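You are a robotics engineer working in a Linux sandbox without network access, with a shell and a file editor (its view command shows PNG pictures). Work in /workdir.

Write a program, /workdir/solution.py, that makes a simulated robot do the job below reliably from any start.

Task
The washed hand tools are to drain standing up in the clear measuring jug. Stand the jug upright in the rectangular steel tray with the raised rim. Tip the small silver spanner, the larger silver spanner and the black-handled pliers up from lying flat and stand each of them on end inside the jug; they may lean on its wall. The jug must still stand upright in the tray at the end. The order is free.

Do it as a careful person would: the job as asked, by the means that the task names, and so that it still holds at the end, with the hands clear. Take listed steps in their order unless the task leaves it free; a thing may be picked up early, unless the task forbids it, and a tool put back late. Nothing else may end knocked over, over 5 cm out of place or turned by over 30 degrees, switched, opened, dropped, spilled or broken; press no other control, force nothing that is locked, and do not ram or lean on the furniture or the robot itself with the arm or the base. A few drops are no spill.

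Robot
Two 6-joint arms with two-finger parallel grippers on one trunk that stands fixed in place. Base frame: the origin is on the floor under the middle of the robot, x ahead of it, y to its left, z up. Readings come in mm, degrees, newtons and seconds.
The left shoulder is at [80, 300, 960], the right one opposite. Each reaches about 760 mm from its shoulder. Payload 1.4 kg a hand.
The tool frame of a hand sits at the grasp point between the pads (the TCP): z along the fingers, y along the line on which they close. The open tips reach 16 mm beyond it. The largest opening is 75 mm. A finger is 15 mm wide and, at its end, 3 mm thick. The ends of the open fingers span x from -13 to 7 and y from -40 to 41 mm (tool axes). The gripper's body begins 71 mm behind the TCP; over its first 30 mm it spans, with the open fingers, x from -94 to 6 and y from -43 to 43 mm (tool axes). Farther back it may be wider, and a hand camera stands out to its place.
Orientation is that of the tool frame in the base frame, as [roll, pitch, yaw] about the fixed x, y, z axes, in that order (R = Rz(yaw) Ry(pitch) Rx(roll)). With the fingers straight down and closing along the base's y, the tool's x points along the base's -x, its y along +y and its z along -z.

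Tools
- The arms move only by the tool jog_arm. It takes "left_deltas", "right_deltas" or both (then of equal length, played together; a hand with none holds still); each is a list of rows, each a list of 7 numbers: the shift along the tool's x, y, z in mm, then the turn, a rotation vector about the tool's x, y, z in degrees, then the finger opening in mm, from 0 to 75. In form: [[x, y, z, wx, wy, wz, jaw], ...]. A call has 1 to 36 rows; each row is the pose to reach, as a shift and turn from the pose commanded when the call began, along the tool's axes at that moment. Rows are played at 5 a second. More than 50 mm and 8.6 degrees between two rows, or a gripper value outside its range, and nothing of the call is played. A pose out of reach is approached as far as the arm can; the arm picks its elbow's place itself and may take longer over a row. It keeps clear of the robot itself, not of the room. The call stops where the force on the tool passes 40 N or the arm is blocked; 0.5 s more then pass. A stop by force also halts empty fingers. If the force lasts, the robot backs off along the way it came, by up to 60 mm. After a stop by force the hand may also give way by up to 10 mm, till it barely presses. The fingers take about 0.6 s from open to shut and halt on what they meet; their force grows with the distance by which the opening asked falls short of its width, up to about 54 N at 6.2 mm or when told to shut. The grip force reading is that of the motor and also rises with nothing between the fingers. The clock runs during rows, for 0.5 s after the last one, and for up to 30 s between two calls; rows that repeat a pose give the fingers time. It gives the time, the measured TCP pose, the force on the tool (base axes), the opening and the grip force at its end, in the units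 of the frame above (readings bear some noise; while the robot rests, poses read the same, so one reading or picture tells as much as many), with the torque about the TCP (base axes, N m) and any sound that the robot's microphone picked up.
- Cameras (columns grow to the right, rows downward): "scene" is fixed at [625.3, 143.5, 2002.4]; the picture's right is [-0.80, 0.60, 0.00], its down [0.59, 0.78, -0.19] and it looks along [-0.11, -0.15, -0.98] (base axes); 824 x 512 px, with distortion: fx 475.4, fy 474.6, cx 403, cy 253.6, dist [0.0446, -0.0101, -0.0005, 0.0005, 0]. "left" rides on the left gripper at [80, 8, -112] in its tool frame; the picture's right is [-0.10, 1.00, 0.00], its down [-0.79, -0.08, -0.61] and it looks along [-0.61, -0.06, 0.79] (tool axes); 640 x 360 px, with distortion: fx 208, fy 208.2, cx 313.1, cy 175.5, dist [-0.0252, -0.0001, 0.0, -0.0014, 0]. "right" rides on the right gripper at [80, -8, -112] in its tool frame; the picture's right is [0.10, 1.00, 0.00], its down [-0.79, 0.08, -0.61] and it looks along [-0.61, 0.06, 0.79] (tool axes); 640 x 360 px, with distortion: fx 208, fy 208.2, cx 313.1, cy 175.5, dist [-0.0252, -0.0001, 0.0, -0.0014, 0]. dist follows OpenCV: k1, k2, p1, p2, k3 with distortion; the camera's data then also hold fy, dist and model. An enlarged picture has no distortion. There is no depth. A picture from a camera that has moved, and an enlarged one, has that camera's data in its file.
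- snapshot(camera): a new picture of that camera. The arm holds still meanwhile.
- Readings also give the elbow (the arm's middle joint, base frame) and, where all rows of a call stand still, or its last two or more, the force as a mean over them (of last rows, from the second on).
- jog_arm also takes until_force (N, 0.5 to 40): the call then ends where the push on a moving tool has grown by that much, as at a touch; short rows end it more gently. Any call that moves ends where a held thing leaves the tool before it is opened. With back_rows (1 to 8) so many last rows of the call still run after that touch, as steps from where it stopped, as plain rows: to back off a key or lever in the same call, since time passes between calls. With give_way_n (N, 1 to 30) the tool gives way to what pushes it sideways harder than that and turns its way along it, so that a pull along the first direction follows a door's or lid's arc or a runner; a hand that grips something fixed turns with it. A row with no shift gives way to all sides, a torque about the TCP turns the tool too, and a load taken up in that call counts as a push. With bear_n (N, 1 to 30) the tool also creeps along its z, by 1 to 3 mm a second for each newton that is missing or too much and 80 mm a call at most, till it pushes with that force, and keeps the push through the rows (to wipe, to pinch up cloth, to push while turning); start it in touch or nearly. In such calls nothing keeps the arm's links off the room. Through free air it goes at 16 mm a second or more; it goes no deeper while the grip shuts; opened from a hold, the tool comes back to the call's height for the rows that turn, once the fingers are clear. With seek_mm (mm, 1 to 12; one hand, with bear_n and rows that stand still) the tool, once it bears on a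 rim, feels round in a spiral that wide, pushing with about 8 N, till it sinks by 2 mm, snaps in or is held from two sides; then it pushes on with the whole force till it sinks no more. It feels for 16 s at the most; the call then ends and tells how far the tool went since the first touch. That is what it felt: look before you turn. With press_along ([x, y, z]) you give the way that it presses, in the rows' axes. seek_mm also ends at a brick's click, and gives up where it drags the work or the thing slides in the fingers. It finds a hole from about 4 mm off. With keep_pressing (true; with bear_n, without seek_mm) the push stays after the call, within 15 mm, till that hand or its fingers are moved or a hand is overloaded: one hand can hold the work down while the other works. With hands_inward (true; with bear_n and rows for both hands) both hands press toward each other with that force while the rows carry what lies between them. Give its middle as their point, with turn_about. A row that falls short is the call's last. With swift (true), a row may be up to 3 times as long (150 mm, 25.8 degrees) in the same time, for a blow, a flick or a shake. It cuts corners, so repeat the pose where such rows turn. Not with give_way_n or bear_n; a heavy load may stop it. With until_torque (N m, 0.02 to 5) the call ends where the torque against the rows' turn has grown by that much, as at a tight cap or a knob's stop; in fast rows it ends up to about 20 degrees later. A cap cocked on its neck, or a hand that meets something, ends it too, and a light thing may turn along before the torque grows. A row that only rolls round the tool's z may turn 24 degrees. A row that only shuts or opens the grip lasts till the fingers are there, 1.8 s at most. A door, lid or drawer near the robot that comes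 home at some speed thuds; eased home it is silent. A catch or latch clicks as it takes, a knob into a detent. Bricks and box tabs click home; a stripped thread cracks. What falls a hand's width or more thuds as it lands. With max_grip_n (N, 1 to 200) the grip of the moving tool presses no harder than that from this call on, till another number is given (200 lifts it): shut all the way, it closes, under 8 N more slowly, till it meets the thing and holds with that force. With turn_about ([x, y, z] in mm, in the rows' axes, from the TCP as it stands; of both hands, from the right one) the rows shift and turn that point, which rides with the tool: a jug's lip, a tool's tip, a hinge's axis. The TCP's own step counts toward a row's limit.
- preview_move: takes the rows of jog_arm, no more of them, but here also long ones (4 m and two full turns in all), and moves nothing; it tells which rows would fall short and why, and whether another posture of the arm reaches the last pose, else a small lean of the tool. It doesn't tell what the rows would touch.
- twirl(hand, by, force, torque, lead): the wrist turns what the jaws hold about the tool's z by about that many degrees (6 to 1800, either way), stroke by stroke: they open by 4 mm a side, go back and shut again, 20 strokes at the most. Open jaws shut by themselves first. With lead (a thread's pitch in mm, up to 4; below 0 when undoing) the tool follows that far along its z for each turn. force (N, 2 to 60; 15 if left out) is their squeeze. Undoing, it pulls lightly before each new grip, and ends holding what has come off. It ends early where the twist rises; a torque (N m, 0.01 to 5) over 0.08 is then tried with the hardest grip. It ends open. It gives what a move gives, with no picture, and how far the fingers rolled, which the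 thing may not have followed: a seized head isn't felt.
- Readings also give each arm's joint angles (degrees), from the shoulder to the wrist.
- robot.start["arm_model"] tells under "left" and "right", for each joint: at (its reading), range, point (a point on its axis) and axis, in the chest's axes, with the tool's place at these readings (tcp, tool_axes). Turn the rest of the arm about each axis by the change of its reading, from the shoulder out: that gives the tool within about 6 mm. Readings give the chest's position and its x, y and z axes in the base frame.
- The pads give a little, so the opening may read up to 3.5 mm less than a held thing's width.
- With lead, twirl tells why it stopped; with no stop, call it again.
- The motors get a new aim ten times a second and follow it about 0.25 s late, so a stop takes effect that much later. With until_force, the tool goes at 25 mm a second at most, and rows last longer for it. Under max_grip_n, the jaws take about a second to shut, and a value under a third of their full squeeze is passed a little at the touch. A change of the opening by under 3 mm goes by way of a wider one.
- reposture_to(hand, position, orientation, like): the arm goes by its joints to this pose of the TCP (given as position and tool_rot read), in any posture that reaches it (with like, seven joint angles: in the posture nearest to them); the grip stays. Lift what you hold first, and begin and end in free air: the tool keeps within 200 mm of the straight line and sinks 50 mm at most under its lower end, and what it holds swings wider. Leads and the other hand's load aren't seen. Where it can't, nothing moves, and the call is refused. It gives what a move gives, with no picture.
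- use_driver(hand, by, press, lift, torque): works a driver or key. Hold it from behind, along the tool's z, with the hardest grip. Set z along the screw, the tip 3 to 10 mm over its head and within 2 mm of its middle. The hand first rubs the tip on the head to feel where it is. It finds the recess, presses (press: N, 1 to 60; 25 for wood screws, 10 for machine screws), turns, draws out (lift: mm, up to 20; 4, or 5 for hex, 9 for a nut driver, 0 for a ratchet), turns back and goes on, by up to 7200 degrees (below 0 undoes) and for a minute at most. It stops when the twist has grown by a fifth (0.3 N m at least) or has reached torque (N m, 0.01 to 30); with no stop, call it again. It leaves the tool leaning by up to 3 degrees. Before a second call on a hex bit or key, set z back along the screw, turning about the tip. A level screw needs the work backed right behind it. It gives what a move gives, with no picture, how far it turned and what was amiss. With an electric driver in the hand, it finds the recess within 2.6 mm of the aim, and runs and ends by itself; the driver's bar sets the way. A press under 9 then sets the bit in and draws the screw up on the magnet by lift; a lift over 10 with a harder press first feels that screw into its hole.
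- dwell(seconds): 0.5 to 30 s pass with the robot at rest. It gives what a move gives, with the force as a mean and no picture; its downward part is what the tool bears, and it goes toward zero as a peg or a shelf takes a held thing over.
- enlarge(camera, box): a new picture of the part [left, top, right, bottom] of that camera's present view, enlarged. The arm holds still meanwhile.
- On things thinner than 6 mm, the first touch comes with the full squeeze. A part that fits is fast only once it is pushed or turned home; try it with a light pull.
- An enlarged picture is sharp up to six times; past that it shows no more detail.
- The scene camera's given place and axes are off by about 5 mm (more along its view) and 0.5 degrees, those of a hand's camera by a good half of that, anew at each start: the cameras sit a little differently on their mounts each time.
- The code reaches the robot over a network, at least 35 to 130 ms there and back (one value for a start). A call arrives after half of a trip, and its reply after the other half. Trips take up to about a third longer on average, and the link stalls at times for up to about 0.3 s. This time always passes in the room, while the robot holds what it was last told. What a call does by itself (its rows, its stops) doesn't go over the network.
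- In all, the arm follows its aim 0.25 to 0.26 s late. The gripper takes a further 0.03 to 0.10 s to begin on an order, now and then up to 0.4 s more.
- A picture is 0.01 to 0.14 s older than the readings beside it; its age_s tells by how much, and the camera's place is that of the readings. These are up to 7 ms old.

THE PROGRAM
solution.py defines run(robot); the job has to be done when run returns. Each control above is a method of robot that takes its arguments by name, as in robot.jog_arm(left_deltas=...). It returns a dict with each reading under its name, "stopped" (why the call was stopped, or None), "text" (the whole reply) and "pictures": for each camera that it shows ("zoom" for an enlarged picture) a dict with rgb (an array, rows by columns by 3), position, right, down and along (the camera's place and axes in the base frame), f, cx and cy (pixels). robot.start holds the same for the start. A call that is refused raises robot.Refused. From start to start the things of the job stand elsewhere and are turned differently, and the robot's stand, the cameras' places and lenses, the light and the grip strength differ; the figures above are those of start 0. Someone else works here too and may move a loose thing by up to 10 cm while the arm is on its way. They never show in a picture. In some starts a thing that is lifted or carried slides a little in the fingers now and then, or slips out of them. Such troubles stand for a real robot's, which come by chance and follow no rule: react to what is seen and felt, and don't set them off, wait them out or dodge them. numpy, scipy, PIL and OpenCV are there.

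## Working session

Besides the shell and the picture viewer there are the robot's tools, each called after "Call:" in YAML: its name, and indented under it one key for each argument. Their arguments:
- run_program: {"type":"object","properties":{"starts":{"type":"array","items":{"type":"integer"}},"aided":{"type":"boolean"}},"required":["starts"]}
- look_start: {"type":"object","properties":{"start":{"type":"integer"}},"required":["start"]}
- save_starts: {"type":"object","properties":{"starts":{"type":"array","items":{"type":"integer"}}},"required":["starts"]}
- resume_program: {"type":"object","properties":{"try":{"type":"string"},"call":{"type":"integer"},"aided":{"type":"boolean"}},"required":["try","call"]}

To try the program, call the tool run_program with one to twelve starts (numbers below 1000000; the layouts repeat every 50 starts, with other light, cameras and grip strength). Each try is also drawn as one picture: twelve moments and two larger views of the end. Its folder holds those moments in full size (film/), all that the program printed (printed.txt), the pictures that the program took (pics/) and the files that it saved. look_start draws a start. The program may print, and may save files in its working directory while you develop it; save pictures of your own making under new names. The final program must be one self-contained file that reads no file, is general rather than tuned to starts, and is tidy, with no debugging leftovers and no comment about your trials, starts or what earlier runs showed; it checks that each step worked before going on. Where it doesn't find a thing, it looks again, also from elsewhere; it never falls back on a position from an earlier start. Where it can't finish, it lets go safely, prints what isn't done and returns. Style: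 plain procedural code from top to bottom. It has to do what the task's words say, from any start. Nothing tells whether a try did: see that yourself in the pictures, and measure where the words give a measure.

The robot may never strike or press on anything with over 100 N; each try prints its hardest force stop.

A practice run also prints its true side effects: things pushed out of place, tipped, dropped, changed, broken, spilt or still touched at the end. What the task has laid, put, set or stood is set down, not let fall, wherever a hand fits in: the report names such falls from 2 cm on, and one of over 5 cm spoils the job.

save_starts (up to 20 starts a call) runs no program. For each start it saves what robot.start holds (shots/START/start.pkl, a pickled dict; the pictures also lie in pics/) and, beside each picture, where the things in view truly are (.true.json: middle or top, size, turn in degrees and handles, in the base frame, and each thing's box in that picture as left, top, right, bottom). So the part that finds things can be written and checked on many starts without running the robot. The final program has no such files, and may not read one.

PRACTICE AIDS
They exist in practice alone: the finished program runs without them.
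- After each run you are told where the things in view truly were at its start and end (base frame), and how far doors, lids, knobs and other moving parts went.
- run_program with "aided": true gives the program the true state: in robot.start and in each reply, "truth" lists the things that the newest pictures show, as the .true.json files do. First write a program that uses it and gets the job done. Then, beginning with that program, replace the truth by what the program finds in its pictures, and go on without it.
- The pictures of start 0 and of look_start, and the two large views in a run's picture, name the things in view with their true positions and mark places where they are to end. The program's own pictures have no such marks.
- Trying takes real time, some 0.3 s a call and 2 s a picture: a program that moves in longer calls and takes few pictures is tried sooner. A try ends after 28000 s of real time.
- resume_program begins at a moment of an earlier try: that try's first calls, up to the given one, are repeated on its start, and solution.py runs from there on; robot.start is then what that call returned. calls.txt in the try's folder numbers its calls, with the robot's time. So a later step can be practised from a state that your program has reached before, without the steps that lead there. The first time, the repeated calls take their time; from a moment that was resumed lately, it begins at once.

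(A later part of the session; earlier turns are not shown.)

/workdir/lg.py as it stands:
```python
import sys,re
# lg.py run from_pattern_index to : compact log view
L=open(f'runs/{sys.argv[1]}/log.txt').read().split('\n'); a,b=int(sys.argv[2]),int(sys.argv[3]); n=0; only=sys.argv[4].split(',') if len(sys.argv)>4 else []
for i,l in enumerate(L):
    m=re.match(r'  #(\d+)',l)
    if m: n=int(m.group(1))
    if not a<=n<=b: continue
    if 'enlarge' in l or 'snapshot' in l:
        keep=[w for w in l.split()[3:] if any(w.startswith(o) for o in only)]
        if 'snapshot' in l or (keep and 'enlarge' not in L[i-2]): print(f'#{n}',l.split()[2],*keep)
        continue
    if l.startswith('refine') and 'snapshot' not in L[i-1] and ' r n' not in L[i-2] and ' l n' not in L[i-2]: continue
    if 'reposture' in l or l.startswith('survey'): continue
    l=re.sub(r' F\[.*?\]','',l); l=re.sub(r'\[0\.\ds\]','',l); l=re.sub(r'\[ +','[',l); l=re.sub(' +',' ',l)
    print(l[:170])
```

Call:
run_program:
  starts: [103,56,60,64,69,52,58,59]
  aided: true

```text
start 103: the program ran to its end; ended at 1628 s after 1029 calls; force stops 0; side effects: none; picture: runs/028_start103/film.png
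truly, at the start (base frame, mm): measuring jug middle [546.0, -357.0, 972.0], turned -99.0 degrees; drying tray top [636.0, -96.0, 901.0], turned -74.0 degrees; spanner middle [512.0, 139.0, 903.0], turned -125.0 degrees; oil jug top [548.0, -343.0, 904.0], turned -99.0 degrees; spanner middle [594.0, 333.0, 904.0], turned -82.0 degrees; circlip pliers middle [724.0, 162.0, 905.0], turned 84.0 degrees; steel tongs middle [616.0, -736.0, 908.0], turned -90.0 degrees; pliers handle middle [752.0, 140.0, 906.0], turned to -0.0 degrees (shut 0.0, open 14.0); spanners drawer middle [660.0, -400.0, 740.0], slid to 0.0 (shut 0.0, open 400.0); inspection cover middle [600.0, 660.0, 904.0], turned -90.0 degrees
truly, at the end (base frame, mm): measuring jug middle [613.0, -78.0, 976.0], turned -99.0 degrees; drying tray top [636.0, -96.0, 901.0], turned -74.0 degrees; spanner middle [649.0, -52.0, 977.0], turned 16.0 degrees; oil jug top [615.0, -63.0, 908.0], turned -99.0 degrees; spanner middle [631.0, -75.0, 987.0], turned 154.0 degrees; circlip pliers middle [723.0, 162.0, 905.0], turned 84.0 degrees
truly, parts that move: pliers handle turns from 0 (shut) to 14 (open) degrees: -0 at the start, -0 to -0 on the way, -0 at the end; spanners drawer slides from 0 (shut) to 400 (open) mm: 0 at the start, 0 to 0 on the way, 0 at the end; bolted input shaft turns from 0 (shut) to 360 (open) degrees: 0 at the start, 0 to 0 on the way, 0 at the end; bearings drawer slides from 0 (shut) to 400 (open) mm: 0 at the start, 0 to 0 on the way, 0 at the end; hosed input shaft turns from 0 (shut) to 360 (open) degrees: -0 at the start, -0 to -0 on the way, -0 at the end
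Looking again: the small spanner slipped out of the fingers.
Not done: the pliers does not stand in the jug.

start 56: the program ran to its end; ended at 414 s after 291 calls; force stops 0; side effects: none; picture: runs/028_start56/film.png
truly, at the start (base frame, mm): measuring jug middle [548.0, -274.0, 972.0], turned -45.0 degrees; drying tray top [458.0, 30.0, 901.0], turned 59.0 degrees; spanner middle [528.0, 293.0, 903.0], turned 94.0 degrees; oil jug top [538.0, -264.0, 904.0], turned -45.0 degrees; spanner middle [432.0, 326.0, 904.0], turned 82.0 degrees; circlip pliers middle [582.0, 475.0, 905.0], turned 62.0 degrees; steel tongs middle [466.0, -636.0, 908.0], turned -90.0 degrees; drying tray middle [458.0, 30.0, 909.0], turned 59.0 degrees; pliers handle middle [600.0, 444.0, 906.0], turned to -0.0 degrees (shut 0.0, open 14.0); neutral switch middle [689.0, 154.0, 910.0], turned -135.0 degrees; spanners drawer middle [510.0, -300.0, 740.0], slid to 0.0 (shut 0.0, open 400.0); pump drive gear middle [711.0, 204.0, 907.0], turned -96.0 degrees; pump ring gear middle [716.0, 204.0, 907.0], turned -95.0 degrees; breather middle [692.0, 133.0, 907.0], turned 37.0 degrees; washer middle [690.0, 112.0, 901.0], turned -90.0 degrees
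truly, at the end (base frame, mm): measuring jug middle [470.0, 15.0, 976.0], turned -56.0 degrees; spanner middle [484.0, 33.0, 973.0], turned 43.0 degrees; spanner middle [448.0, -4.0, 991.0], turned 37.0 degrees; circlip pliers middle [454.0, 14.0, 987.0], turned 145.0 degrees; steel tongs middle [466.0, -636.0, 908.0], turned -90.0 degrees; inspection cover middle [450.0, 760.0, 904.0], turned -90.0 degrees
truly, parts that move: pliers handle turns from 0 (shut) to 14 (open) degrees: -0 at the start, -0 to -0 on the way, -0 at the end; spanners drawer slides from 0 (shut) to 400 (open) mm: 0 at the start, 0 to 0 on the way, 0 at the end; bolted input shaft turns from 0 (shut) to 360 (open) degrees: 0 at the start, 0 to 0 on the way, 0 at the end; bearings drawer slides from 0 (shut) to 400 (open) mm: 0 at the start, 0 to 0 on the way, 0 at the end; inner mounting bolt turns from 0 (shut) to 14283 (open) degrees: 0 at the start, 0 to 0 on the way, 0 at the end; bolt shank slides from 0 (shut) to 63 (open) mm: 0 at the start, 0 to 0 on the way, 0 at the end
The jug stands in the tray with all three tools in it.

start 60: the program ran to its end; ended at 596 s after 381 calls; force stops 0; side effects: none; picture: runs/028_start60/film.png
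truly, at the start (base frame, mm): measuring jug middle [544.0, -266.0, 972.0], turned 68.0 degrees; drying tray top [625.0, 28.0, 901.0], turned -153.0 degrees; spanner middle [535.0, 327.0, 903.0], turned -68.0 degrees; oil jug top [539.0, -280.0, 904.0], turned 68.0 degrees; spanner middle [650.0, 377.0, 904.0], turned -90.0 degrees; circlip pliers middle [721.0, 395.0, 905.0], turned 100.0 degrees; drying tray middle [625.0, 28.0, 909.0], turned -153.0 degrees; pliers handle middle [754.0, 382.0, 906.0], turned to -0.0 degrees (shut 0.0, open 14.0); spanners drawer middle [660.0, -300.0, 740.0], slid to 0.0 (shut 0.0, open 400.0); bearings drawer middle [660.0, -300.0, 624.0], slid to 0.0 (shut 0.0, open 400.0); steel tongs middle [616.0, -636.0, 908.0], turned -90.0 degrees
truly, at the end (base frame, mm): measuring jug middle [626.0, 23.0, 976.0], turned 32.0 degrees; drying tray top [625.0, 28.0, 901.0], turned -153.0 degrees; spanner middle [641.0, -9.0, 977.0], turned 144.0 degrees; oil jug top [614.0, 15.0, 908.0], turned 32.0 degrees; spanner middle [607.0, -2.0, 984.0], turned -48.0 degrees; circlip pliers middle [606.0, 2.0, 999.0], turned 151.0 degrees
truly, parts that move: pliers handle turns from 0 (shut) to 14 (open) degrees: -0 at the start, -0 to 6 on the way, -0 at the end; spanners drawer slides from 0 (shut) to 400 (open) mm: 0 at the start, 0 to 0 on the way, 0 at the end; bearings drawer slides from 0 (shut) to 400 (open) mm: 0 at the start, 0 to 0 on the way, 0 at the end; bolted input shaft turns from 0 (shut) to 360 (open) degrees: 0 at the start, 0 to 0 on the way, 0 at the end; inner mounting bolt turns from 0 (shut) to 14283 (open) degrees: 0 at the start, 0 to 0 on the way, 0 at the end
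Looking again: the pliers found no room in the jug.
The jug stands in the tray with all three tools in it.

start 64: the program ran to its end; ended at 458 s after 320 calls; force stops 0; side effects: none; picture: runs/028_start64/film.png
truly, at the start (base frame, mm): measuring jug middle [497.0, -353.0, 972.0], turned -34.0 degrees; drying tray top [471.0, 28.0, 901.0], turned -11.0 degrees; spanner middle [430.0, 352.0, 903.0], turned -160.0 degrees; oil jug top [485.0, -345.0, 904.0], turned -34.0 degrees; spanner middle [537.0, 257.0, 904.0], turned -87.0 degrees; circlip pliers middle [606.0, 307.0, 905.0], turned 96.0 degrees; drying tray middle [471.0, 28.0, 909.0], turned -11.0 degrees; spanners drawer middle [560.0, -400.0, 740.0], slid to 0.0 (shut 0.0, open 400.0); pliers handle middle [638.0, 292.0, 906.0], turned to -0.0 degrees (shut 0.0, open 14.0); steel tongs middle [516.0, -736.0, 908.0], turned -90.0 degrees; bearings drawer middle [560.0, -400.0, 624.0], slid to 0.0 (shut 0.0, open 400.0); inspection cover middle [500.0, 660.0, 904.0], turned -90.0 degrees
truly, at the end (base frame, mm): measuring jug middle [491.0, 14.0, 976.0], turned -48.0 degrees; drying tray top [471.0, 28.0, 901.0], turned -11.0 degrees; spanner middle [508.0, 26.0, 975.0], turned 3.0 degrees; spanner middle [492.0, 25.0, 982.0], turned 113.0 degrees; circlip pliers middle [478.0, 14.0, 992.0], turned -172.0 degrees
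truly, parts that move: spanners drawer slides from 0 (shut) to 400 (open) mm: 0 at the start, 0 to 0 on the way, 0 at the end; pliers handle turns from 0 (shut) to 14 (open) degrees: -0 at the start, -0 to 2.5 on the way, 2.1 at the end; bearings drawer slides from 0 (shut) to 400 (open) mm: 0 at the start, 0 to 0 on the way, 0 at the end; bolted input shaft turns from 0 (shut) to 360 (open) degrees: 0 at the start, 0 to 0 on the way, 0 at the end; hosed input shaft turns from 0 (shut) to 360 (open) degrees: -0 at the start, -0 to -0 on the way, -0 at the end
Looking again: the large spanner slipped out of the fingers.
The jug stands in the tray with all three tools in it.

start 69: the program ran to its end; ended at 955 s after 640 calls; force stops 0; side effects: none; picture: runs/028_start69/film.png
truly, at the start (base frame, mm): measuring jug middle [591.0, -380.0, 972.0], turned -30.0 degrees; drying tray top [587.0, -60.0, 901.0], turned -31.0 degrees; spanner middle [498.0, 332.0, 903.0], turned 79.0 degrees; oil jug top [578.0, -373.0, 904.0], turned -30.0 degrees; spanner middle [597.0, 254.0, 904.0], turned 54.0 degrees; circlip pliers middle [726.0, 241.0, 905.0], turned 78.0 degrees; pliers handle middle [752.0, 217.0, 906.0], turned to -0.0 degrees (shut 0.0, open 14.0); drying tray middle [587.0, -60.0, 909.0], turned -31.0 degrees; spanners drawer middle [660.0, -400.0, 740.0], slid to 0.0 (shut 0.0, open 400.0); inspection cover middle [600.0, 660.0, 904.0], turned -90.0 degrees; bearings drawer middle [660.0, -400.0, 624.0], slid to 0.0 (shut 0.0, open 400.0)
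truly, at the end (base frame, mm): measuring jug middle [582.0, -71.0, 976.0], turned -32.0 degrees; drying tray top [587.0, -61.0, 901.0], turned -31.0 degrees; spanner middle [605.0, -87.0, 978.0], turned 162.0 degrees; oil jug top [569.0, -63.0, 908.0], turned -32.0 degrees; spanner middle [561.0, -50.0, 981.0], turned -28.0 degrees; circlip pliers middle [583.0, -90.0, 997.0], turned 178.0 degrees
truly, parts that move: pliers handle turns from 0 (shut) to 14 (open) degrees: -0 at the start, -0 to 14 on the way, -0 at the end; spanners drawer slides from 0 (shut) to 400 (open) mm: 0 at the start, 0 to 0 on the way, 0 at the end; bearings drawer slides from 0 (shut) to 400 (open) mm: 0 at the start, 0 to 0 on the way, 0 at the end; bolted input shaft turns from 0 (shut) to 360 (open) degrees: 0 at the start, 0 to 0 on the way, 0 at the end; inner mounting bolt turns from 0 (shut) to 14283 (open) degrees: 0 at the start, 0 to 0 on the way, 0 at the end; hosed input shaft turns from 0 (shut) to 360 (open) degrees: -0 at the start, -0 to -0 on the way, -0 at the end; gauge lifter slides from 0 (shut) to 20 (open) mm: -0 at the start, -0 to -0 on the way, -0 at the end
Looking again: the large spanner is no longer where it was seen.
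Looking again: the pliers slipped out of the fingers.
Looking again: the pliers found no room in the jug.
Looking again: the pliers slipped out of the fingers.
Looking again: the pliers is no longer where it was seen.
Looking again: the pliers found no room in the jug.
Looking again: the pliers found no room in the jug.
The jug stands in the tray with all three tools in it.

start 52: the program ran to its end; ended at 454 s after 297 calls; force stops 0; side effects: none; picture: runs/028_start52/film.png
truly, at the start (base frame, mm): measuring jug middle [477.0, -470.0, 972.0], turned -61.0 degrees; drying tray top [536.0, -76.0, 901.0], turned -130.0 degrees; spanner middle [439.0, 290.0, 903.0], turned -41.0 degrees; oil jug top [470.0, -457.0, 904.0], turned -61.0 degrees; spanner middle [530.0, 250.0, 904.0], turned -90.0 degrees; circlip pliers middle [631.0, 347.0, 905.0], turned 71.0 degrees; steel tongs middle [516.0, -736.0, 908.0], turned -90.0 degrees; spanners drawer middle [560.0, -400.0, 740.0], slid to 0.0 (shut 0.0, open 400.0); pliers handle middle [654.0, 320.0, 906.0], turned to -0.0 degrees (shut 0.0, open 14.0); bearings drawer middle [560.0, -400.0, 624.0], slid to 0.0 (shut 0.0, open 400.0); inspection cover middle [500.0, 660.0, 904.0], turned -90.0 degrees; steel parts dish middle [730.0, -580.0, 921.0], turned -90.0 degrees; heater dial middle [605.0, -868.0, 936.0], turned to 0.0 degrees (shut 0.0, open 90.0); drying tray middle [536.0, -76.0, 909.0], turned -130.0 degrees
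truly, at the end (base frame, mm): measuring jug middle [548.0, -93.0, 976.0], turned -73.0 degrees; spanner middle [581.0, -97.0, 978.0], turned 167.0 degrees; spanner middle [556.0, -104.0, 989.0], turned 108.0 degrees; circlip pliers middle [549.0, -100.0, 996.0], turned 158.0 degrees; inspection cover middle [500.0, 660.0, 904.0], turned -90.0 degrees
truly, parts that move: spanners drawer slides from 0 (shut) to 400 (open) mm: 0 at the start, 0 to 0 on the way, 0 at the end; pliers handle turns from 0 (shut) to 14 (open) degrees: -0 at the start, -0 to -0 on the way, -0 at the end; bearings drawer slides from 0 (shut) to 400 (open) mm: 0 at the start, 0 to 0 on the way, 0 at the end; heater dial turns from 0 (shut) to 90 (open) degrees: 0 at the start, 0 to 0 on the way, 0 at the end; bolted input shaft turns from 0 (shut) to 360 (open) degrees: 0 at the start, 0 to 0 on the way, 0 at the end; inner mounting bolt turns from 0 (shut) to 14283 (open) degrees: 0 at the start, 0 to 0 on the way, 0 at the end; bolt shank slides from 0 (shut) to 63 (open) mm: 0 at the start, 0 to 0 on the way, 0 at the end; gauge lifter slides from 0 (shut) to 20 (open) mm: -0 at the start, -0 to -0 on the way, -0 at the end
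The jug stands in the tray with all three tools in it.

start 58: the program ran to its end; ended at 543 s after 372 calls; force stops 0; side effects: none; picture: runs/028_start58/film.png
truly, at the start (base frame, mm): measuring jug middle [707.0, -371.0, 972.0], turned 145.0 degrees; drying tray top [573.0, -16.0, 901.0], turned 116.0 degrees; spanner middle [510.0, 298.0, 903.0], turned -70.0 degrees; oil jug top [719.0, -379.0, 904.0], turned 145.0 degrees; spanner middle [620.0, 290.0, 904.0], turned -77.0 degrees; circlip pliers middle [700.0, 250.0, 905.0], turned -90.0 degrees; pliers handle middle [670.0, 269.0, 906.0], turned to -0.0 degrees (shut 0.0, open 14.0); spanners drawer middle [660.0, -400.0, 740.0], slid to 0.0 (shut 0.0, open 400.0); drying tray middle [573.0, -16.0, 909.0], turned 116.0 degrees; bearings drawer middle [660.0, -400.0, 624.0], slid to 0.0 (shut 0.0, open 400.0); inspection cover middle [600.0, 660.0, 904.0], turned -90.0 degrees
truly, at the end (base frame, mm): measuring jug middle [575.0, -29.0, 976.0], turned -130.0 degrees; drying tray top [573.0, -16.0, 901.0], turned 117.0 degrees; spanner middle [578.0, -27.0, 962.0], turned -19.0 degrees; spanner middle [606.0, -7.0, 988.0], turned 5.0 degrees; circlip pliers middle [592.0, -24.0, 987.0], turned -155.0 degrees
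truly, parts that move: pliers handle turns from 0 (shut) to 14 (open) degrees: -0 at the start, -0 to 1 on the way, -0 at the end; spanners drawer slides from 0 (shut) to 400 (open) mm: 0 at the start, 0 to 0 on the way, 0 at the end; bearings drawer slides from 0 (shut) to 400 (open) mm: 0 at the start, 0 to 0 on the way, 0 at the end; bolted input shaft turns from 0 (shut) to 360 (open) degrees: 0 at the start, 0 to 0 on the way, 0 at the end; bolt shank slides from 0 (shut) to 42 (open) mm: 0 at the start, 0 to 0 on the way, 0 at the end; outer mounting bolt turns from 0 (shut) to 9474 (open) degrees: 0 at the start, 0 to 0 on the way, 0 at the end; inner mounting bolt turns from 0 (shut) to 14283 (open) degrees: 0 at the start, 0 to 0 on the way, 0 at the end; gauge lifter slides from 0 (shut) to 20 (open) mm: -0 at the start, -0 to -0 on the way, -0 at the end
Looking again: the large spanner slipped out of the fingers.
The jug stands in the tray with all three tools in it.

start 59: the program ran to its end; ended at 533 s after 343 calls; force stops 0; side effects: none; picture: runs/028_start59/film.png
truly, at the start (base frame, mm): measuring jug middle [543.0, -331.0, 972.0], turned -68.0 degrees; drying tray top [652.0, 22.0, 901.0], turned 110.0 degrees; spanner middle [573.0, 326.0, 903.0], turned 91.0 degrees; oil jug top [538.0, -317.0, 904.0], turned -68.0 degrees; spanner middle [630.0, 350.0, 904.0], turned -90.0 degrees; circlip pliers middle [704.0, 311.0, 905.0], turned -85.0 degrees; pliers handle middle [672.0, 327.0, 906.0], turned to -0.0 degrees (shut 0.0, open 14.0); drying tray middle [652.0, 22.0, 909.0], turned 110.0 degrees; spanners drawer middle [660.0, -300.0, 740.0], slid to 0.0 (shut 0.0, open 400.0); cross screwdriver middle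 [680.0, -430.0, 730.0], turned -90.0 degrees; bearings drawer middle [660.0, -300.0, 624.0], slid to 0.0 (shut 0.0, open 400.0)
truly, at the end (base frame, mm): measuring jug middle [664.0, 20.0, 976.0], turned -48.0 degrees; spanner middle [691.0, 16.0, 978.0], turned 165.0 degrees; spanner middle [677.0, 10.0, 991.0], turned -52.0 degrees; circlip pliers middle [657.0, 13.0, 990.0], turned -163.0 degrees
truly, parts that move: pliers handle turns from 0 (shut) to 14 (open) degrees: -0 at the start, -0 to 3.3 on the way, 3.3 at the end; spanners drawer slides from 0 (shut) to 400 (open) mm: 0 at the start, 0 to 0 on the way, 0 at the end; bearings drawer slides from 0 (shut) to 400 (open) mm: 0 at the start, 0 to 0 on the way, 0 at the end; bolted input shaft turns from 0 (shut) to 360 (open) degrees: 0 at the start, 0 to 0 on the way, 0 at the end; inner mounting bolt turns from 0 (shut) to 14283 (open) degrees: 0 at the start, 0 to 0 on the way, 0 at the end; bolt shank slides from 0 (shut) to 63 (open) mm: 0 at the start, 0 to 0 on the way, 0 at the end
Looking again: the small spanner is no longer where it was seen.
Looking again: the pliers is no longer where it was seen.
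The jug stands in the tray with all three tools in it.
```

```bash
cd /workdir; python t_tilts.py 028; python hi.py 028_start103 | cut -c1-150 | sed -n 28,62p; python hi.py 028_start69 | cut -c1-150 | sed -n '/plan_rake(pliers/,$p'
```

```text
028_103 r:s a30b0 x48 s0.03 z1027 j0,0 [75 - -] | l:l a12b0 x-57 s3.99 z1057 j1,-1 [75 64 -]
028_52 l:s a18b0 x-65 s2.00 z1047 j0,0 [81 - -] | l:l a24b0 x-60 s-0.6 z1055 j0,0 [82 69 -] | l:p a16b-10 x-65 s1.89 z1065 j0,0 [82 71 71]
028_56 l:s a24b0 x46 s-1.3 z1020 j0,-1 [66 - -] | l:l a18b0 x-59 s3.94 z1058 j1,0 [66 76 -] | l:p a24b0 x-67 s-2.1 z1058 j0,0 [67 78 58]
028_58 l:s a24b0 x-50 s-1.6 z1028 j1,0 [80 - -] | l:l a24b0 x54 s-2.3 z1048 j0,0 [80 67 -] | l:p a24b10 x-67 s-1.7 z1060 j-1,-1 [49 64 57]
028_59 l:s a12b0 x-63 s3.31 z1046 j0,0 [80 - -] | l:l a18b0 x53 s2.20 z1051 j0,0 [80 70 -] | l:p a0b0 x-62 s2.90 z1057 j-1,0 [80 70 60]
028_60 l:s a24b0 x-50 s0.51 z1031 j0,0 [79 - -] | l:l a18b0 x53 s3.82 z1052 j0,0 [79 68 -] | l:p a24b-10 x-67 s6.99 z1072 j0,0 [78 59 85]
028_64 l:s a30b0 x48 s-0.9 z1024 j0,-1 [70 - -] | l:p a16b-10 x-65 s-2.3 z1061 j5,0 [68 57 63]
028_69 l:s a18b0 x-65 s4.01 z1049 j0,0 [81 - -] | l:l a18b0 x-59 s8.48 z1063 j0,-1 [81 67 -] | l:p a8b-10 x-63 s5.87 z1061 j-2,1 [83 59 72]
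252 plan_pick(large) -> grip(a12 b0 [-57.9 0. 16.7]) 
257 WATCH [462.1 -291.4 1143.8]
259 hover(large {place:[549.9 290.7 300.1] ([520.9 340.8 916.7],.)) -> (0.72,([520.3 336.2 916.7],.)) 
274 still_there(jug) -> True 
275 SIDE large fit 0.32 turn [5.8 -2.3 1.4] foot moved 6 tilt plan 102 est 105 true 104 [-4.6 4.3 -3.8]
292 lower_into_jug -> 3.99 
309 change_in_jug -> 3158.91 
309 put_in_jug -> None 
313 plan_rake(pliers 190) -> (([709.4 146.1 923.9],.),[-188.8 20.9 0. ],0,[550.3 179.5 83.7]) 
316 hover(pliers {place:[739.1 158.6 83.7] ([709.4 146.1 923.9],.)) -> (0.58,([709.4 146.1 923.9],.)) 
330 rake -> None 
341 plan_rake(pliers 190) -> (([709. 146.3 923.9],.),[-188.8 21.1 0. ],0,[549.9 179.8 83.6]) 
344 hover(pliers {place:[738.7 158.7 83.6] ([709. 146.3 923.9],.)) -> (0.55,([709. 146.3 923.9],.)) 
354 rake -> None 
365 plan_rake(pliers 190) -> (([709. 146.2 923.9],.),[-188.8 21.1 0. ],0,[549.9 179.8 83.6]) 
368 hover(pliers {place:[738.7 158.7 83.6] ([709. 146.2 923.9],.)) -> (0.56,([709. 146.2 923.9],.)) 
378 rake -> None 
389 plan_rake(pliers 190) -> (([709. 146.3 923.9],.),[-188.8 21. 0. ],0,[549.9 179.7 83.6]) 
392 hover(pliers {place:[738.7 158.7 83.6] ([709. 146.3 923.9],.)) -> (0.54,([709. 146.3 923.9],.)) 
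403 rake -> None 
414 plan_rake(pliers 190) -> (([708.8 146.3 923.9],.),[-188.8 21.1 0. ],0,[549.7 179.8 83.6]) 
417 hover(pliers {place:[738.5 158.7 83.6] ([708.8 146.3 923.9],.)) -> (0.53,([708.8 146.3 923.9],.)) 
431 rake -> None 
442 plan_rake(pliers 190) -> (([708.8 146.5 923.9],.),[-188.8 21. 0. ],0,[549.7 180. 83.6]) 
445 hover(pliers {place:[738.5 158.9 83.6] ([708.8 146.5 923.9],.)) -> (0.54,([708.8 146.5 923.9],.)) 
458 rake -> None 
469 plan_rake(pliers 190) -> (([708.6 146.3 923.9],.),[-188.8 21.4 0. ],0,[549.6 180. 83.5]) 
472 hover(pliers {place:[738.4 158.6 83.5] ([708.6 146.3 923.9],.)) -> (0.57,([708.6 146.3 923.9],.)) 
482 rake -> None 
493 plan_rake(pliers 190) -> (([708.6 146.2 923.9],.),[-188.8 21.3 0. ],0,[549.6 179.9 83.6]) 
496 hover(pliers {place:[738.4 158.6 83.6] ([708.6 146.2 923.9],.)) -> (0.54,([708.6 146.2 923.9],.)) 
504 rake -> None 
515 plan_rake(pliers 190) -> (([708.6 146.2 923.9],.),[-188.8 21.3 0. ],0,[549.6 180. 83.6]) 
518 hover(pliers {place:[738.4 158.6 83.6] ([708.6 146.2 923.9],.)) -> (0.53,([708.6 146.2 923.9],.)) 
533 rake -> None 
273 plan_rake(pliers 190) -> (([732.4 197.6 914.2],.),[-109. 21. 0.],0,[673.8 240. 34.6]) 
276 hover(pliers {place:[743.5 239.6 79.1] ([732.4 197.6 914.2],.)) -> (0.55,([732.4 197.6 914.2],.)) 
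284 rake -> None 
295 plan_rake(pliers 190) -> (([724.2 193.6 912.9],.),[-106.9 30.1 0. ],0,[670.3 245.2 29.8]) 
298 hover(pliers {place:[739.8 239. 74.3] ([724.2 193.6 912.9],.)) -> (0.56,([724.2 193.6 912.9],.)) 
312 rake -> None 
318 plan_relay(pliers) -> (grip(a20 b-20 [-45.1 -13.7 18.5]),[612. 240. 60.]) 
321 hover(pliers {place:[664.8 240.5 46.9] ([644. 198.3 918.5],.)) -> (0.65,([648.8 201.4 918.5],.)) 
334 stopped in row 6 (left hand): the held thing left the tool; the commanded pose is now the 
334 lay_down -> the pliers slipped out of the fingers 
340 plan_pick(pliers) -> grip(a16 b-10 [-65.7 40.5 17.9]) 
345 WATCH [423.5 -275.7 1144.1]
348 hover(pliers {place:[631.4 239.4 64. ] ([566.2 198. 917.9],.)) -> (0.64,([567.3 200.2 917.9],.)) 
363 still_there(jug) -> True 
364 SIDE pliers fit 0.41 turn [-8.9 -19.8 -4.3] foot moved 48 tilt plan 94 est 114 true 102 [-5.6 -0.7 -4.2]
377 lay_down -> None 
377 stand_in_jug -> the pliers found no room in the jug 
386 put_in_jug -> the pliers found no room in the jug 
390 plan_pick(pliers) -> grip(a16 b-10 [-65.7 40.5 17.9]) 
395 WATCH [423.7 -276.9 1143. ]
398 hover(pliers {place:[637.9 231.8 62.4] ([571.5 192.3 917.9],.)) -> (0.64,([572.8 193.8 917.9],.)) 
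412 stopped in row 18 (left hand): the held thing left the tool; the commanded pose is now the
412 stand_in_jug -> the pliers slipped out of the fingers 
431 put_in_jug -> the pliers slipped out of the fingers 
435 plan_relay(pliers) -> (grip(a-45 b-20 [49.9 4.1 17.7]),[537. 295. 90.]) 
438 hover(pliers {place:[653.7 82.8 102.2] ([639.2 130.7 917.7],.)) -> (0.35,([639.2 130.7 917.7],.)) 
438 pick_up -> the pliers is no longer where it was seen 
444 plan_relay(pliers) -> (grip(a-45 b-20 [49.9 4.1 17.7]),[537. 295. 90.]) 
447 hover(pliers {place:[653.8 82.7 102.2] ([639.3 130.6 917.7],.)) -> (0.34,([639.3 130.6 917.7],.)) 
472 lay_down -> None 
478 plan_pick(pliers) -> grip(a16 b-10 [-65.7 -15.7 17.9]) 
483 WATCH [411.1 -288. 1143.3]
486 hover(pliers {place:[526.9 294.2 82.3] ([533.7 227. 917.9],.)) -> (0.67,([535.2 227.1 917.9],.)) 
503 still_there(jug) -> True 
504 SIDE pliers fit 0.45 turn [-7.4 -14.5 -3.1] foot moved 41 tilt plan 97 est 112 true 111 [-4.8 -9.6 2.5]
517 lay_down -> None 
517 stand_in_jug -> the pliers found no room in the jug 
526 put_in_jug -> the pliers found no room in the jug 
530 plan_pick(pliers) -> grip(a16 b-10 [-65.7 -15.7 17.9]) 
535 WATCH [411.6 -287.8 1142.5]
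538 hover(pliers {place:[522.4 293.9 88.9] ([536.8 227.9 917.9],.)) -> (0.65,([538. 228.8 917.9],.)) 
553 still_there(jug) -> True 
554 SIDE pliers fit 0.46 turn [-8. -15.1 -3.4] foot moved 43 tilt plan 97 est 113 true 112 [-4. -8.1 3.7]
567 lay_down -> None 
567 stand_in_jug -> the pliers found no room in the jug 
576 put_in_jug -> the pliers found no room in the jug 
580 plan_pick(pliers) -> grip(a8 b-10 [-63.8 -15.9 17.7]) 
585 WATCH [410.7 -286.4 1142.4]
588 hover(pliers {place:[518.6 289. 94. ] ([538.9 226.5 917.7],.)) -> (0.64,([543.2 226.5 917.7],.)) 
603 still_there(jug) -> True 
604 SIDE pliers fit 0.44 turn [-3.2 -0.9 -0.4] foot moved 4 tilt plan 93 est 94 true 93 [-8.3 -3.3 -1.2]
620 lower_into_jug -> 5.87 
637 change_in_jug -> 6730.75 
637 put_in_jug -> None 
jug[582,-71,976]y-32t0z904 small[605,-87,978]y162t83z908 large[561,-50,981]y-28t121z903 pliers[583,-90,997]y178t72z906
```

```bash
cd /workdir; python lg.py 028_start103 313 356 pliers | cut -c1-150; grep -h -B0 "SIDE pliers\|^plan_pick(left pliers) -> g\|^plan_pick(right pliers) -> g" runs/028*/log.txt | sed 's/plan_pick(left pliers) -> //' | cut -c1-110 | paste - - | head -20
```

```text
#313 scene pliers[724,162,905]y84t0z898
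plan_pick(left pliers) -> None 
plan_pick(right pliers) -> None 
plan_relay(left pliers) -> None 
plan_relay(right pliers) -> None 
plan_passing(left right pliers) -> None 
plan_rake(left pliers 190) -> (([709.4 146.1 923.9],.),[-188.8 20.9 0. ],0,[550.3 179.5 83.7]) 
 #314 t496.2 l n26 err [-3.9 2.1 3.2] [-0.3 -0.1 0.4] at [648.7 362. 1025.7] w0.0/0 g43.2 
 #315 t498.9 l n10 err [-0.1 2. 5.7] [-0.6 -0.4 0.3] at [709.2 147.8 975.2] w0.0/0 g43.1 
#316 left pliers[724,162,905]y84t0z898
seen_from_hand(left pliers {place:[739.1 158.6 83.7],flipped:False,fit:0.71} ([709.4 146.1 923.9],.)) -> (0.58,([709.4 146.1 923.9],.)) 
 #317 t501.5 l n8 err [1.7 1.5 7. ] [-0.2 -0.3 0.1] at [711. 148.2 946.9] w0.0/0 g43.2 
 #318 t502.3 l n1 err [-0.6 2.7 -4. ] [0.1 0.7 -0. ] at [707.4 147.1 935.5] w0.0/0 g42.9 
 #319 t503.2 l n1 err [-0.6 2.6 1.3] [0. 0.2 -0. ] at [707.6 147. 936.9] w0.0/0 g42.5 
 #320 t504.0 l n1 err [-0.2 2.3 6.1] [-0.2 -0.3 -0. ] at [707.6 147. 938. ] w0.0/0 g43.3 
 #321 t505.0 l n1 err [0.4 1.9 10.1] [-0.4 -0.7 -0. ] at [708.1 146.9 938. ] w0.0/0 g43.1 
 #322 t505.8 l n1 err [0.5 2.3 7.4] [-0.2 -0.3 -0. ] at [708.2 146.8 931.5] w0.0/0 g43.0 
 #323 t506.6 l n1 err [0.4 1.9 8.9] [-0.2 -0.5 -0. ] at [708.1 145.6 928.9] w0.0/0 g42.9 
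 #324 t507.4 l n1 err [0.3 1.7 9.8] [-0.2 -0.5 -0. ] at [708.2 145.6 926.1] w0.0/0 g42.8 
 #325 t508.2 l n1 err [1.3 1.1 12.1] [-0.4 -0.9 -0.1] at [709.1 145.3 924.8] w0.0/0 g43.5 
 #326 t509.1 l n1 err [2.6 0.7 16.2] [-0.5 -1.4 -0.1] at [710. 145.1 924.1] w0.0/0 g43.4 
lower_to_touch(left 901.94 11) -> True 
touch_bench(left ([709.4 146.1 923.9],.)) -> True 
 #327 t509.9 l n1 err [2.5 1. 6. ] [-0.4 -1. -0.1] at [710.1 145. 923.9] w0.0/0 g43.3 
 #328 t516.2 l n28 err [1. 0.8 -4.9] [0.1 1. -0.3] at [520.3 165.8 913.2] w0.0/0 g43.0 
 #329 t517.0 l n1 err [0.6 1.5 -5. ] [0.1 0.9 -0.2] at [518.7 165.5 912.8] w0.0/0 g43.1 
 #330 t519.4 l n9 err [-1.7 1. -8.6] [0.2 0.9 0. ] at [525. 165.8 948.6] w0.0/0 g43.2 
rake(left pliers ([709.4 146.1 923.9],.) [-188.8 20.9 0. ] 0 [550.3 179.5 83.7]) -> None 
 #331 t525.2 l n26 err [1.4 0.6 -3.8] [-0.2 0.6 -0.3] at [238.7 558.8 1097.9] w0.0/0 g42.6 
 #332 t528.2 l n12 err [0.7 0.4 2.2] [0.4 -0.4 -0.2] at [132.7 547.1 1094.9] w0.0/0 g42.6 
#334 scene pliers[724,162,905]y84t0z898
#335 scene pliers[724,162,905]y84t0z898
#336 scene pliers[724,162,905]y84t0z898
#337 scene pliers[724,162,905]y84t0z898
#338 scene pliers[724,162,905]y84t0z898
best_find(pliers (pic,pic,pic,pic) {4.0:.}) -> {place:[738.7 158.7 83.6],flipped:False,fit:0.72} 
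plan_pick(left pliers) -> None 
plan_pick(right pliers) -> None 
plan_relay(left pliers) -> None 
plan_relay(right pliers) -> None 
plan_passing(left right pliers) -> None 
plan_rake(left pliers 190) -> (([709. 146.3 923.9],.),[-188.8 21.1 0. ],0,[549.9 179.8 83.6]) 
 #342 t538.1 l n26 err [-4.7 1.6 5.8] [-0.4 -0.2 0.3] at [647.6 361.6 1026.5] w0.0/0 g43.4 
 #343 t541.0 l n11 err [1.4 0.2 6.6] [-0.5 -0.5 0.1] at [710.3 147.2 975.8] w0.0/0 g42.6 
#344 left pliers[724,162,905]y84t0z898
seen_from_hand(left pliers {place:[738.7 158.7 83.6],flipped:False,fit:0.72} ([709. 146.3 923.9],.)) -> (0.55,([709. 146.3 923.9],.)) 
 #345 t543.5 l n8 err [1.1 0.6 7.9] [-0.5 -0.7 0.1] at [710. 147.3 947.7] w0.0/0 g43.0 
 #346 t544.5 l n1 err [0.7 1.1 4.8] [-0.3 -0.4 0.1] at [708.7 146.7 944.6] w0.0/0 g43.2 
 #347 t545.3 l n1 err [0.3 1.3 9.2] [-0.3 -0.5 0.1] at [708.2 146.5 945.4] w0.0/0 g43.3 
 #348 t546.2 l n1 err [-0.5 1.5 9.3] [-0.3 -0.4 0.1] at [707.3 146.8 941.4] w0.0/0 g42.9 
 #349 t547.0 l n1 err [0.3 0.9 12.9] [-0.5 -0.8 0. ] at [708.4 146.8 941. ] w0.0/0 g43.1 
 #350 t547.8 l n1 err [0.7 0.8 16.8] [-0.6 -1.2 0. ] at [708.5 146.4 940.4] w0.0/0 g42.9 
lower_to_touch(left 901.94 11) -> True 
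touch_bench(left ([709. 146.3 923.9],.)) -> True 
 #351 t548.6 l n1 err [1.4 0.8 3. ] [-0.2 -0.1 0.1] at [709.3 146.2 937.2] w0.0/0 g43.4 
 #352 t555.0 l n29 err [0.7 0.8 -4.5] [0.3 0.7 -0.4] at [520.1 167.2 929.6] w0.0/0 g43.7 
 #353 t555.8 l n1 err [1.5 1.1 -4.6] [0.3 0.7 -0.4] at [520.1 167.5 929.7] w0.0/0 g42.8 
 #354 t558.3 l n9 err [-1.3 0.1 -9.4] [0.4 0.8 -0.2] at [527.3 166.2 965.4] w0.0/0 g43.2 
rake(left pliers ([709. 146.3 923.9],.) [-188.8 21.1 0. ] 0 [549.9 179.8 83.6]) -> None 
 #355 t564.2 l n26 err [1.6 1.4 -3.8] [-0. 0.5 -0.3] at [219.8 555.8 1142.8] w0.0/0 g42.8 
 #356 t567.2 l n12 err [0.3 0.9 4.7] [0.7 -0.7 -0.2] at [132. 547.5 1097.5] w0.0/0 g43.0 
grip(a16 b-10 [-65.7  40.5  17.9]) [0.2s]	--
SIDE pliers fit 0.48 turn [-9.8  2.5 -2.5] foot moved 11 tilt plan 93 est 91 true 93 [ 8.4  3.3 -0.4]	--
grip(a24 b0 [-67.7 -17.6  16.7]) [0.1s]	--
SIDE pliers fit 0.40 turn [ 0.7 -2.9  0.3] foot moved 7 tilt plan 88 est 91 true 90 [3.2 6.9 6.6]	--
grip(a24 b10 [-67.8 -19.6  17.8]) [0.1s]	--
SIDE pliers fit 0.46 turn [ 15.7 -11.1   8.9] foot moved 20 tilt plan 100 est 110 true 112 [24.7 -8.9 14.5]	--
grip(a0 b0 [-62. -18.  16.]) [0.1s]	--
SIDE pliers fit 0.44 turn [ 1.2  0.8 -0. ] foot moved 3 tilt plan 86 est 85 true 85 [ 4.8 -2.1 -0.3]	--
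grip(a24 b-10 [-67.5  40.6  17.8]) [0.1s]	--
SIDE pliers fit 0.32 turn [ -8.1 -17.7  -5.1] foot moved 42 tilt plan 99 est 117 true 113 [-7.6 -1.2 -3.5]	--
grip(a24 b-10 [-67.5  40.6  17.8]) [0.1s]	--
SIDE pliers fit 0.38 turn [-7.4 -8.8 -4. ] foot moved 19 tilt plan 99 est 108 true 112 [-1.8 -7.2  0.4]	--
grip(a16 b-10 [-65.7  40.5  17.9]) [0.1s]	--
SIDE pliers fit 0.55 turn [-4.6 -1.9 -1.4] foot moved 3 tilt plan 89 est 91 true 89 [-8.  -3.4  4.7]	--
grip(a16 b-10 [-65.7  40.5  17.9]) [0.2s]	--
SIDE pliers fit 0.41 turn [ -8.9 -19.8  -4.3] foot moved 48 tilt plan 94 est 114 true 102 [-5.6 -0.7 -4.2]	--
grip(a16 b-10 [-65.7  40.5  17.9]) [0.2s]	--
grip(a16 b-10 [-65.7 -15.7  17.9]) [0.2s]	--
SIDE pliers fit 0.45 turn [ -7.4 -14.5  -3.1] foot moved 41 tilt plan 97 est 112 true 111 [-4.8 -9.6  2.5]	--
grip(a16 b-10 [-65.7 -15.7  17.9]) [0.1s]	--
```

```bash
cd /workdir; python lg.py 027_start53 413 470 pliers | cut -c1-150 | grep -v "^refine\|^touch\|^lower" | head -48; ls runs/028_start103/pics | sed -n 1,400p | grep left | grep png | sed -n 12,24p
```

```text
#413 scene pliers[724,162,905]y84t0z898
plan_pick(left pliers) -> None 
plan_pick(right pliers) -> None 
plan_relay(left pliers) -> None 
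plan_relay(right pliers) -> None 
plan_passing(left right pliers) -> None 
plan_rake(left pliers 190) -> (([712. 153.7 925.2],.),[-189. 19.1 0. ],0,[551.4 181.8 84.2]) 
 #414 t665.4 l n29 err [-3. 3.4 4.1] [-0.2 0.7 0.7] at [701.2 233.5 993.3] w0.0/0 g31.2 
 #415 t667.2 l n6 err [-2.1 3.4 4.7] [-0. -0.2 0.3] at [710. 157. 974.3] w0.0/0 g31.6 
#416 left pliers[724,162,905]y84t0z898
seen_from_hand(left pliers {place:[740.4 162.7 84.2],flipped:False,fit:0.70} ([712. 153.7 925.2],.)) -> (0.58,([712. 153.7 925.2],.)) 
 #417 t669.9 l n8 err [0.2 2.1 9.5] [-0.2 -0.8 0.3] at [711.8 155.4 950. ] w0.0/0 g32.0 
 #418 t670.6 l n1 err [0.1 3.3 8.4] [-0.2 -0.7 0.2] at [712. 155.3 949.3] w0.0/0 g32.2 
 #419 t671.4 l n1 err [1.3 3.1 13.2] [-0.3 -1.2 0.2] at [713.1 155.1 950.1] w0.0/0 g31.7 
 #420 t672.2 l n1 err [0.8 3. 14.7] [-0.3 -1.2 0.2] at [713.1 155.1 948.9] w0.0/0 g32.1 
 #421 t673.0 l n1 err [0.4 3.1 3.9] [-0.2 -0.6 0.2] at [712.5 155.2 947.2] w0.0/0 g31.8 
 #422 t679.2 l n28 err [1.5 1.3 -4.6] [0.1 0.9 -0.2] at [525. 172.1 938.5] w0.0/0 g32.0 
 #423 t680.0 l n1 err [0.3 0.8 -4.5] [0.2 0.9 -0.3] at [521.9 171.1 938.4] w0.0/0 g31.9 
 #424 t682.4 l n9 err [-1.4 -0.3 -9.6] [0.2 0.9 -0.3] at [528.7 169.7 973.2] w0.0/0 g31.9 
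rake(left pliers ([712. 153.7 925.2],.) [-189. 19.1 0. ] 0 [551.4 181.8 84.2]) -> None 
 #425 t688.2 l n26 err [2. 2.2 -4.5] [-0.4 0.5 -0.1] at [156.3 568.6 1168.8] w0.0/0 g32.3 
 #426 t690.4 l n8 err [1.1 -1.8 3.3] [0.6 -0.8 -0.2] at [137.4 567.6 1099.6] w0.0/0 g31.9 
#428 scene pliers[724,162,905]y84t0z898
#429 scene pliers[724,162,905]y84t0z898
#430 scene pliers[724,162,905]y84t0z898
#431 scene pliers[724,162,905]y84t0z898
#432 scene pliers[724,162,905]y84t0z898
best_find(pliers (pic,pic,pic,pic) {4.0:.}) -> {place:[740.4 162.7 84.2],flipped:False,fit:0.70} 
plan_pick(left pliers) -> None 
plan_pick(right pliers) -> None 
plan_relay(left pliers) -> None 
plan_relay(right pliers) -> None 
plan_passing(left right pliers) -> None 
plan_rake(left pliers 190) -> (([712. 153.7 925.2],.),[-189. 19.2 0. ],0,[551.4 181.9 84.2]) 
 #436 t700.3 l n29 err [-1.5 2.3 6.2] [-0.2 0.3 0.5] at [702.5 232.2 996.3] w0.0/0 g32.4 
 #437 t702.1 l n6 err [0.8 4.4 9.5] [-0.1 -0.3 0.7] at [712.9 158.2 979.9] w0.0/0 g31.9 
#438 left pliers[724,162,905]y84t0z898
seen_from_hand(left pliers {place:[740.4 162.7 84.2],flipped:False,fit:0.70} ([712. 153.7 925.2],.)) -> (0.56,([712. 153.7 925.2],.)) 
 #439 t704.6 l n8 err [1.7 2.6 11.4] [-0.3 -0.9 0.6] at [713.8 156.7 952.1] w0.0/0 g32.1 
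 #440 t705.4 l n1 err [1.6 2.3 7. ] [-0.2 -0.7 0.2] at [711.8 153.4 947.5] w0.0/0 g31.9 
 #441 t706.2 l n1 err [1.2 2.5 9.2] [-0.3 -0.7 0.3] at [711.5 153.5 946.7] w0.0/0 g31.6 
 #442 t707.0 l n1 err [0.6 2.4 10.2] [-0.3 -0.7 0.3] at [710.9 153.6 943.9] w0.0/0 g31.5 
 #443 t707.7 l n1 err [1. 2.1 8.2] [-0.2 -0.7 0.2] at [710.8 152.4 936.8] w0.0/0 g31.6 
 #444 t708.5 l n1 err [0.5 2.2 9.9] [-0.3 -0.7 0.2] at [710.8 152.4 935.9] w0.0/0 g31.8 
 #445 t709.3 l n1 err [-0.2 2.4 11.8] [-0.3 -0.8 0.2] at [710.3 152.5 932.9] w0.0/0 g32.0 
 #446 t710.1 l n1 err [0.8 2.4 10.3] [-0.3 -0.7 0.3] at [711.3 153.6 928.2] w0.0/0 g32.1 
 #447 t710.9 l n1 err [0.7 2.2 11.4] [-0.3 -0.9 0.3] at [710.8 152.4 925. ] w0.0/0 g31.5 
 #448 t711.6 l n1 err [1.4 1.9 12.4] [-0.4 -1.2 0.2] at [711.6 152.2 922.4] w0.0/0 g32.2 
183_left.png
230_left.png
254_left.png
295_left.png
355_left.png
384_left.png
410_left.png
435_left.png
461_left.png
490_left.png
518_left.png
543_left.png
```

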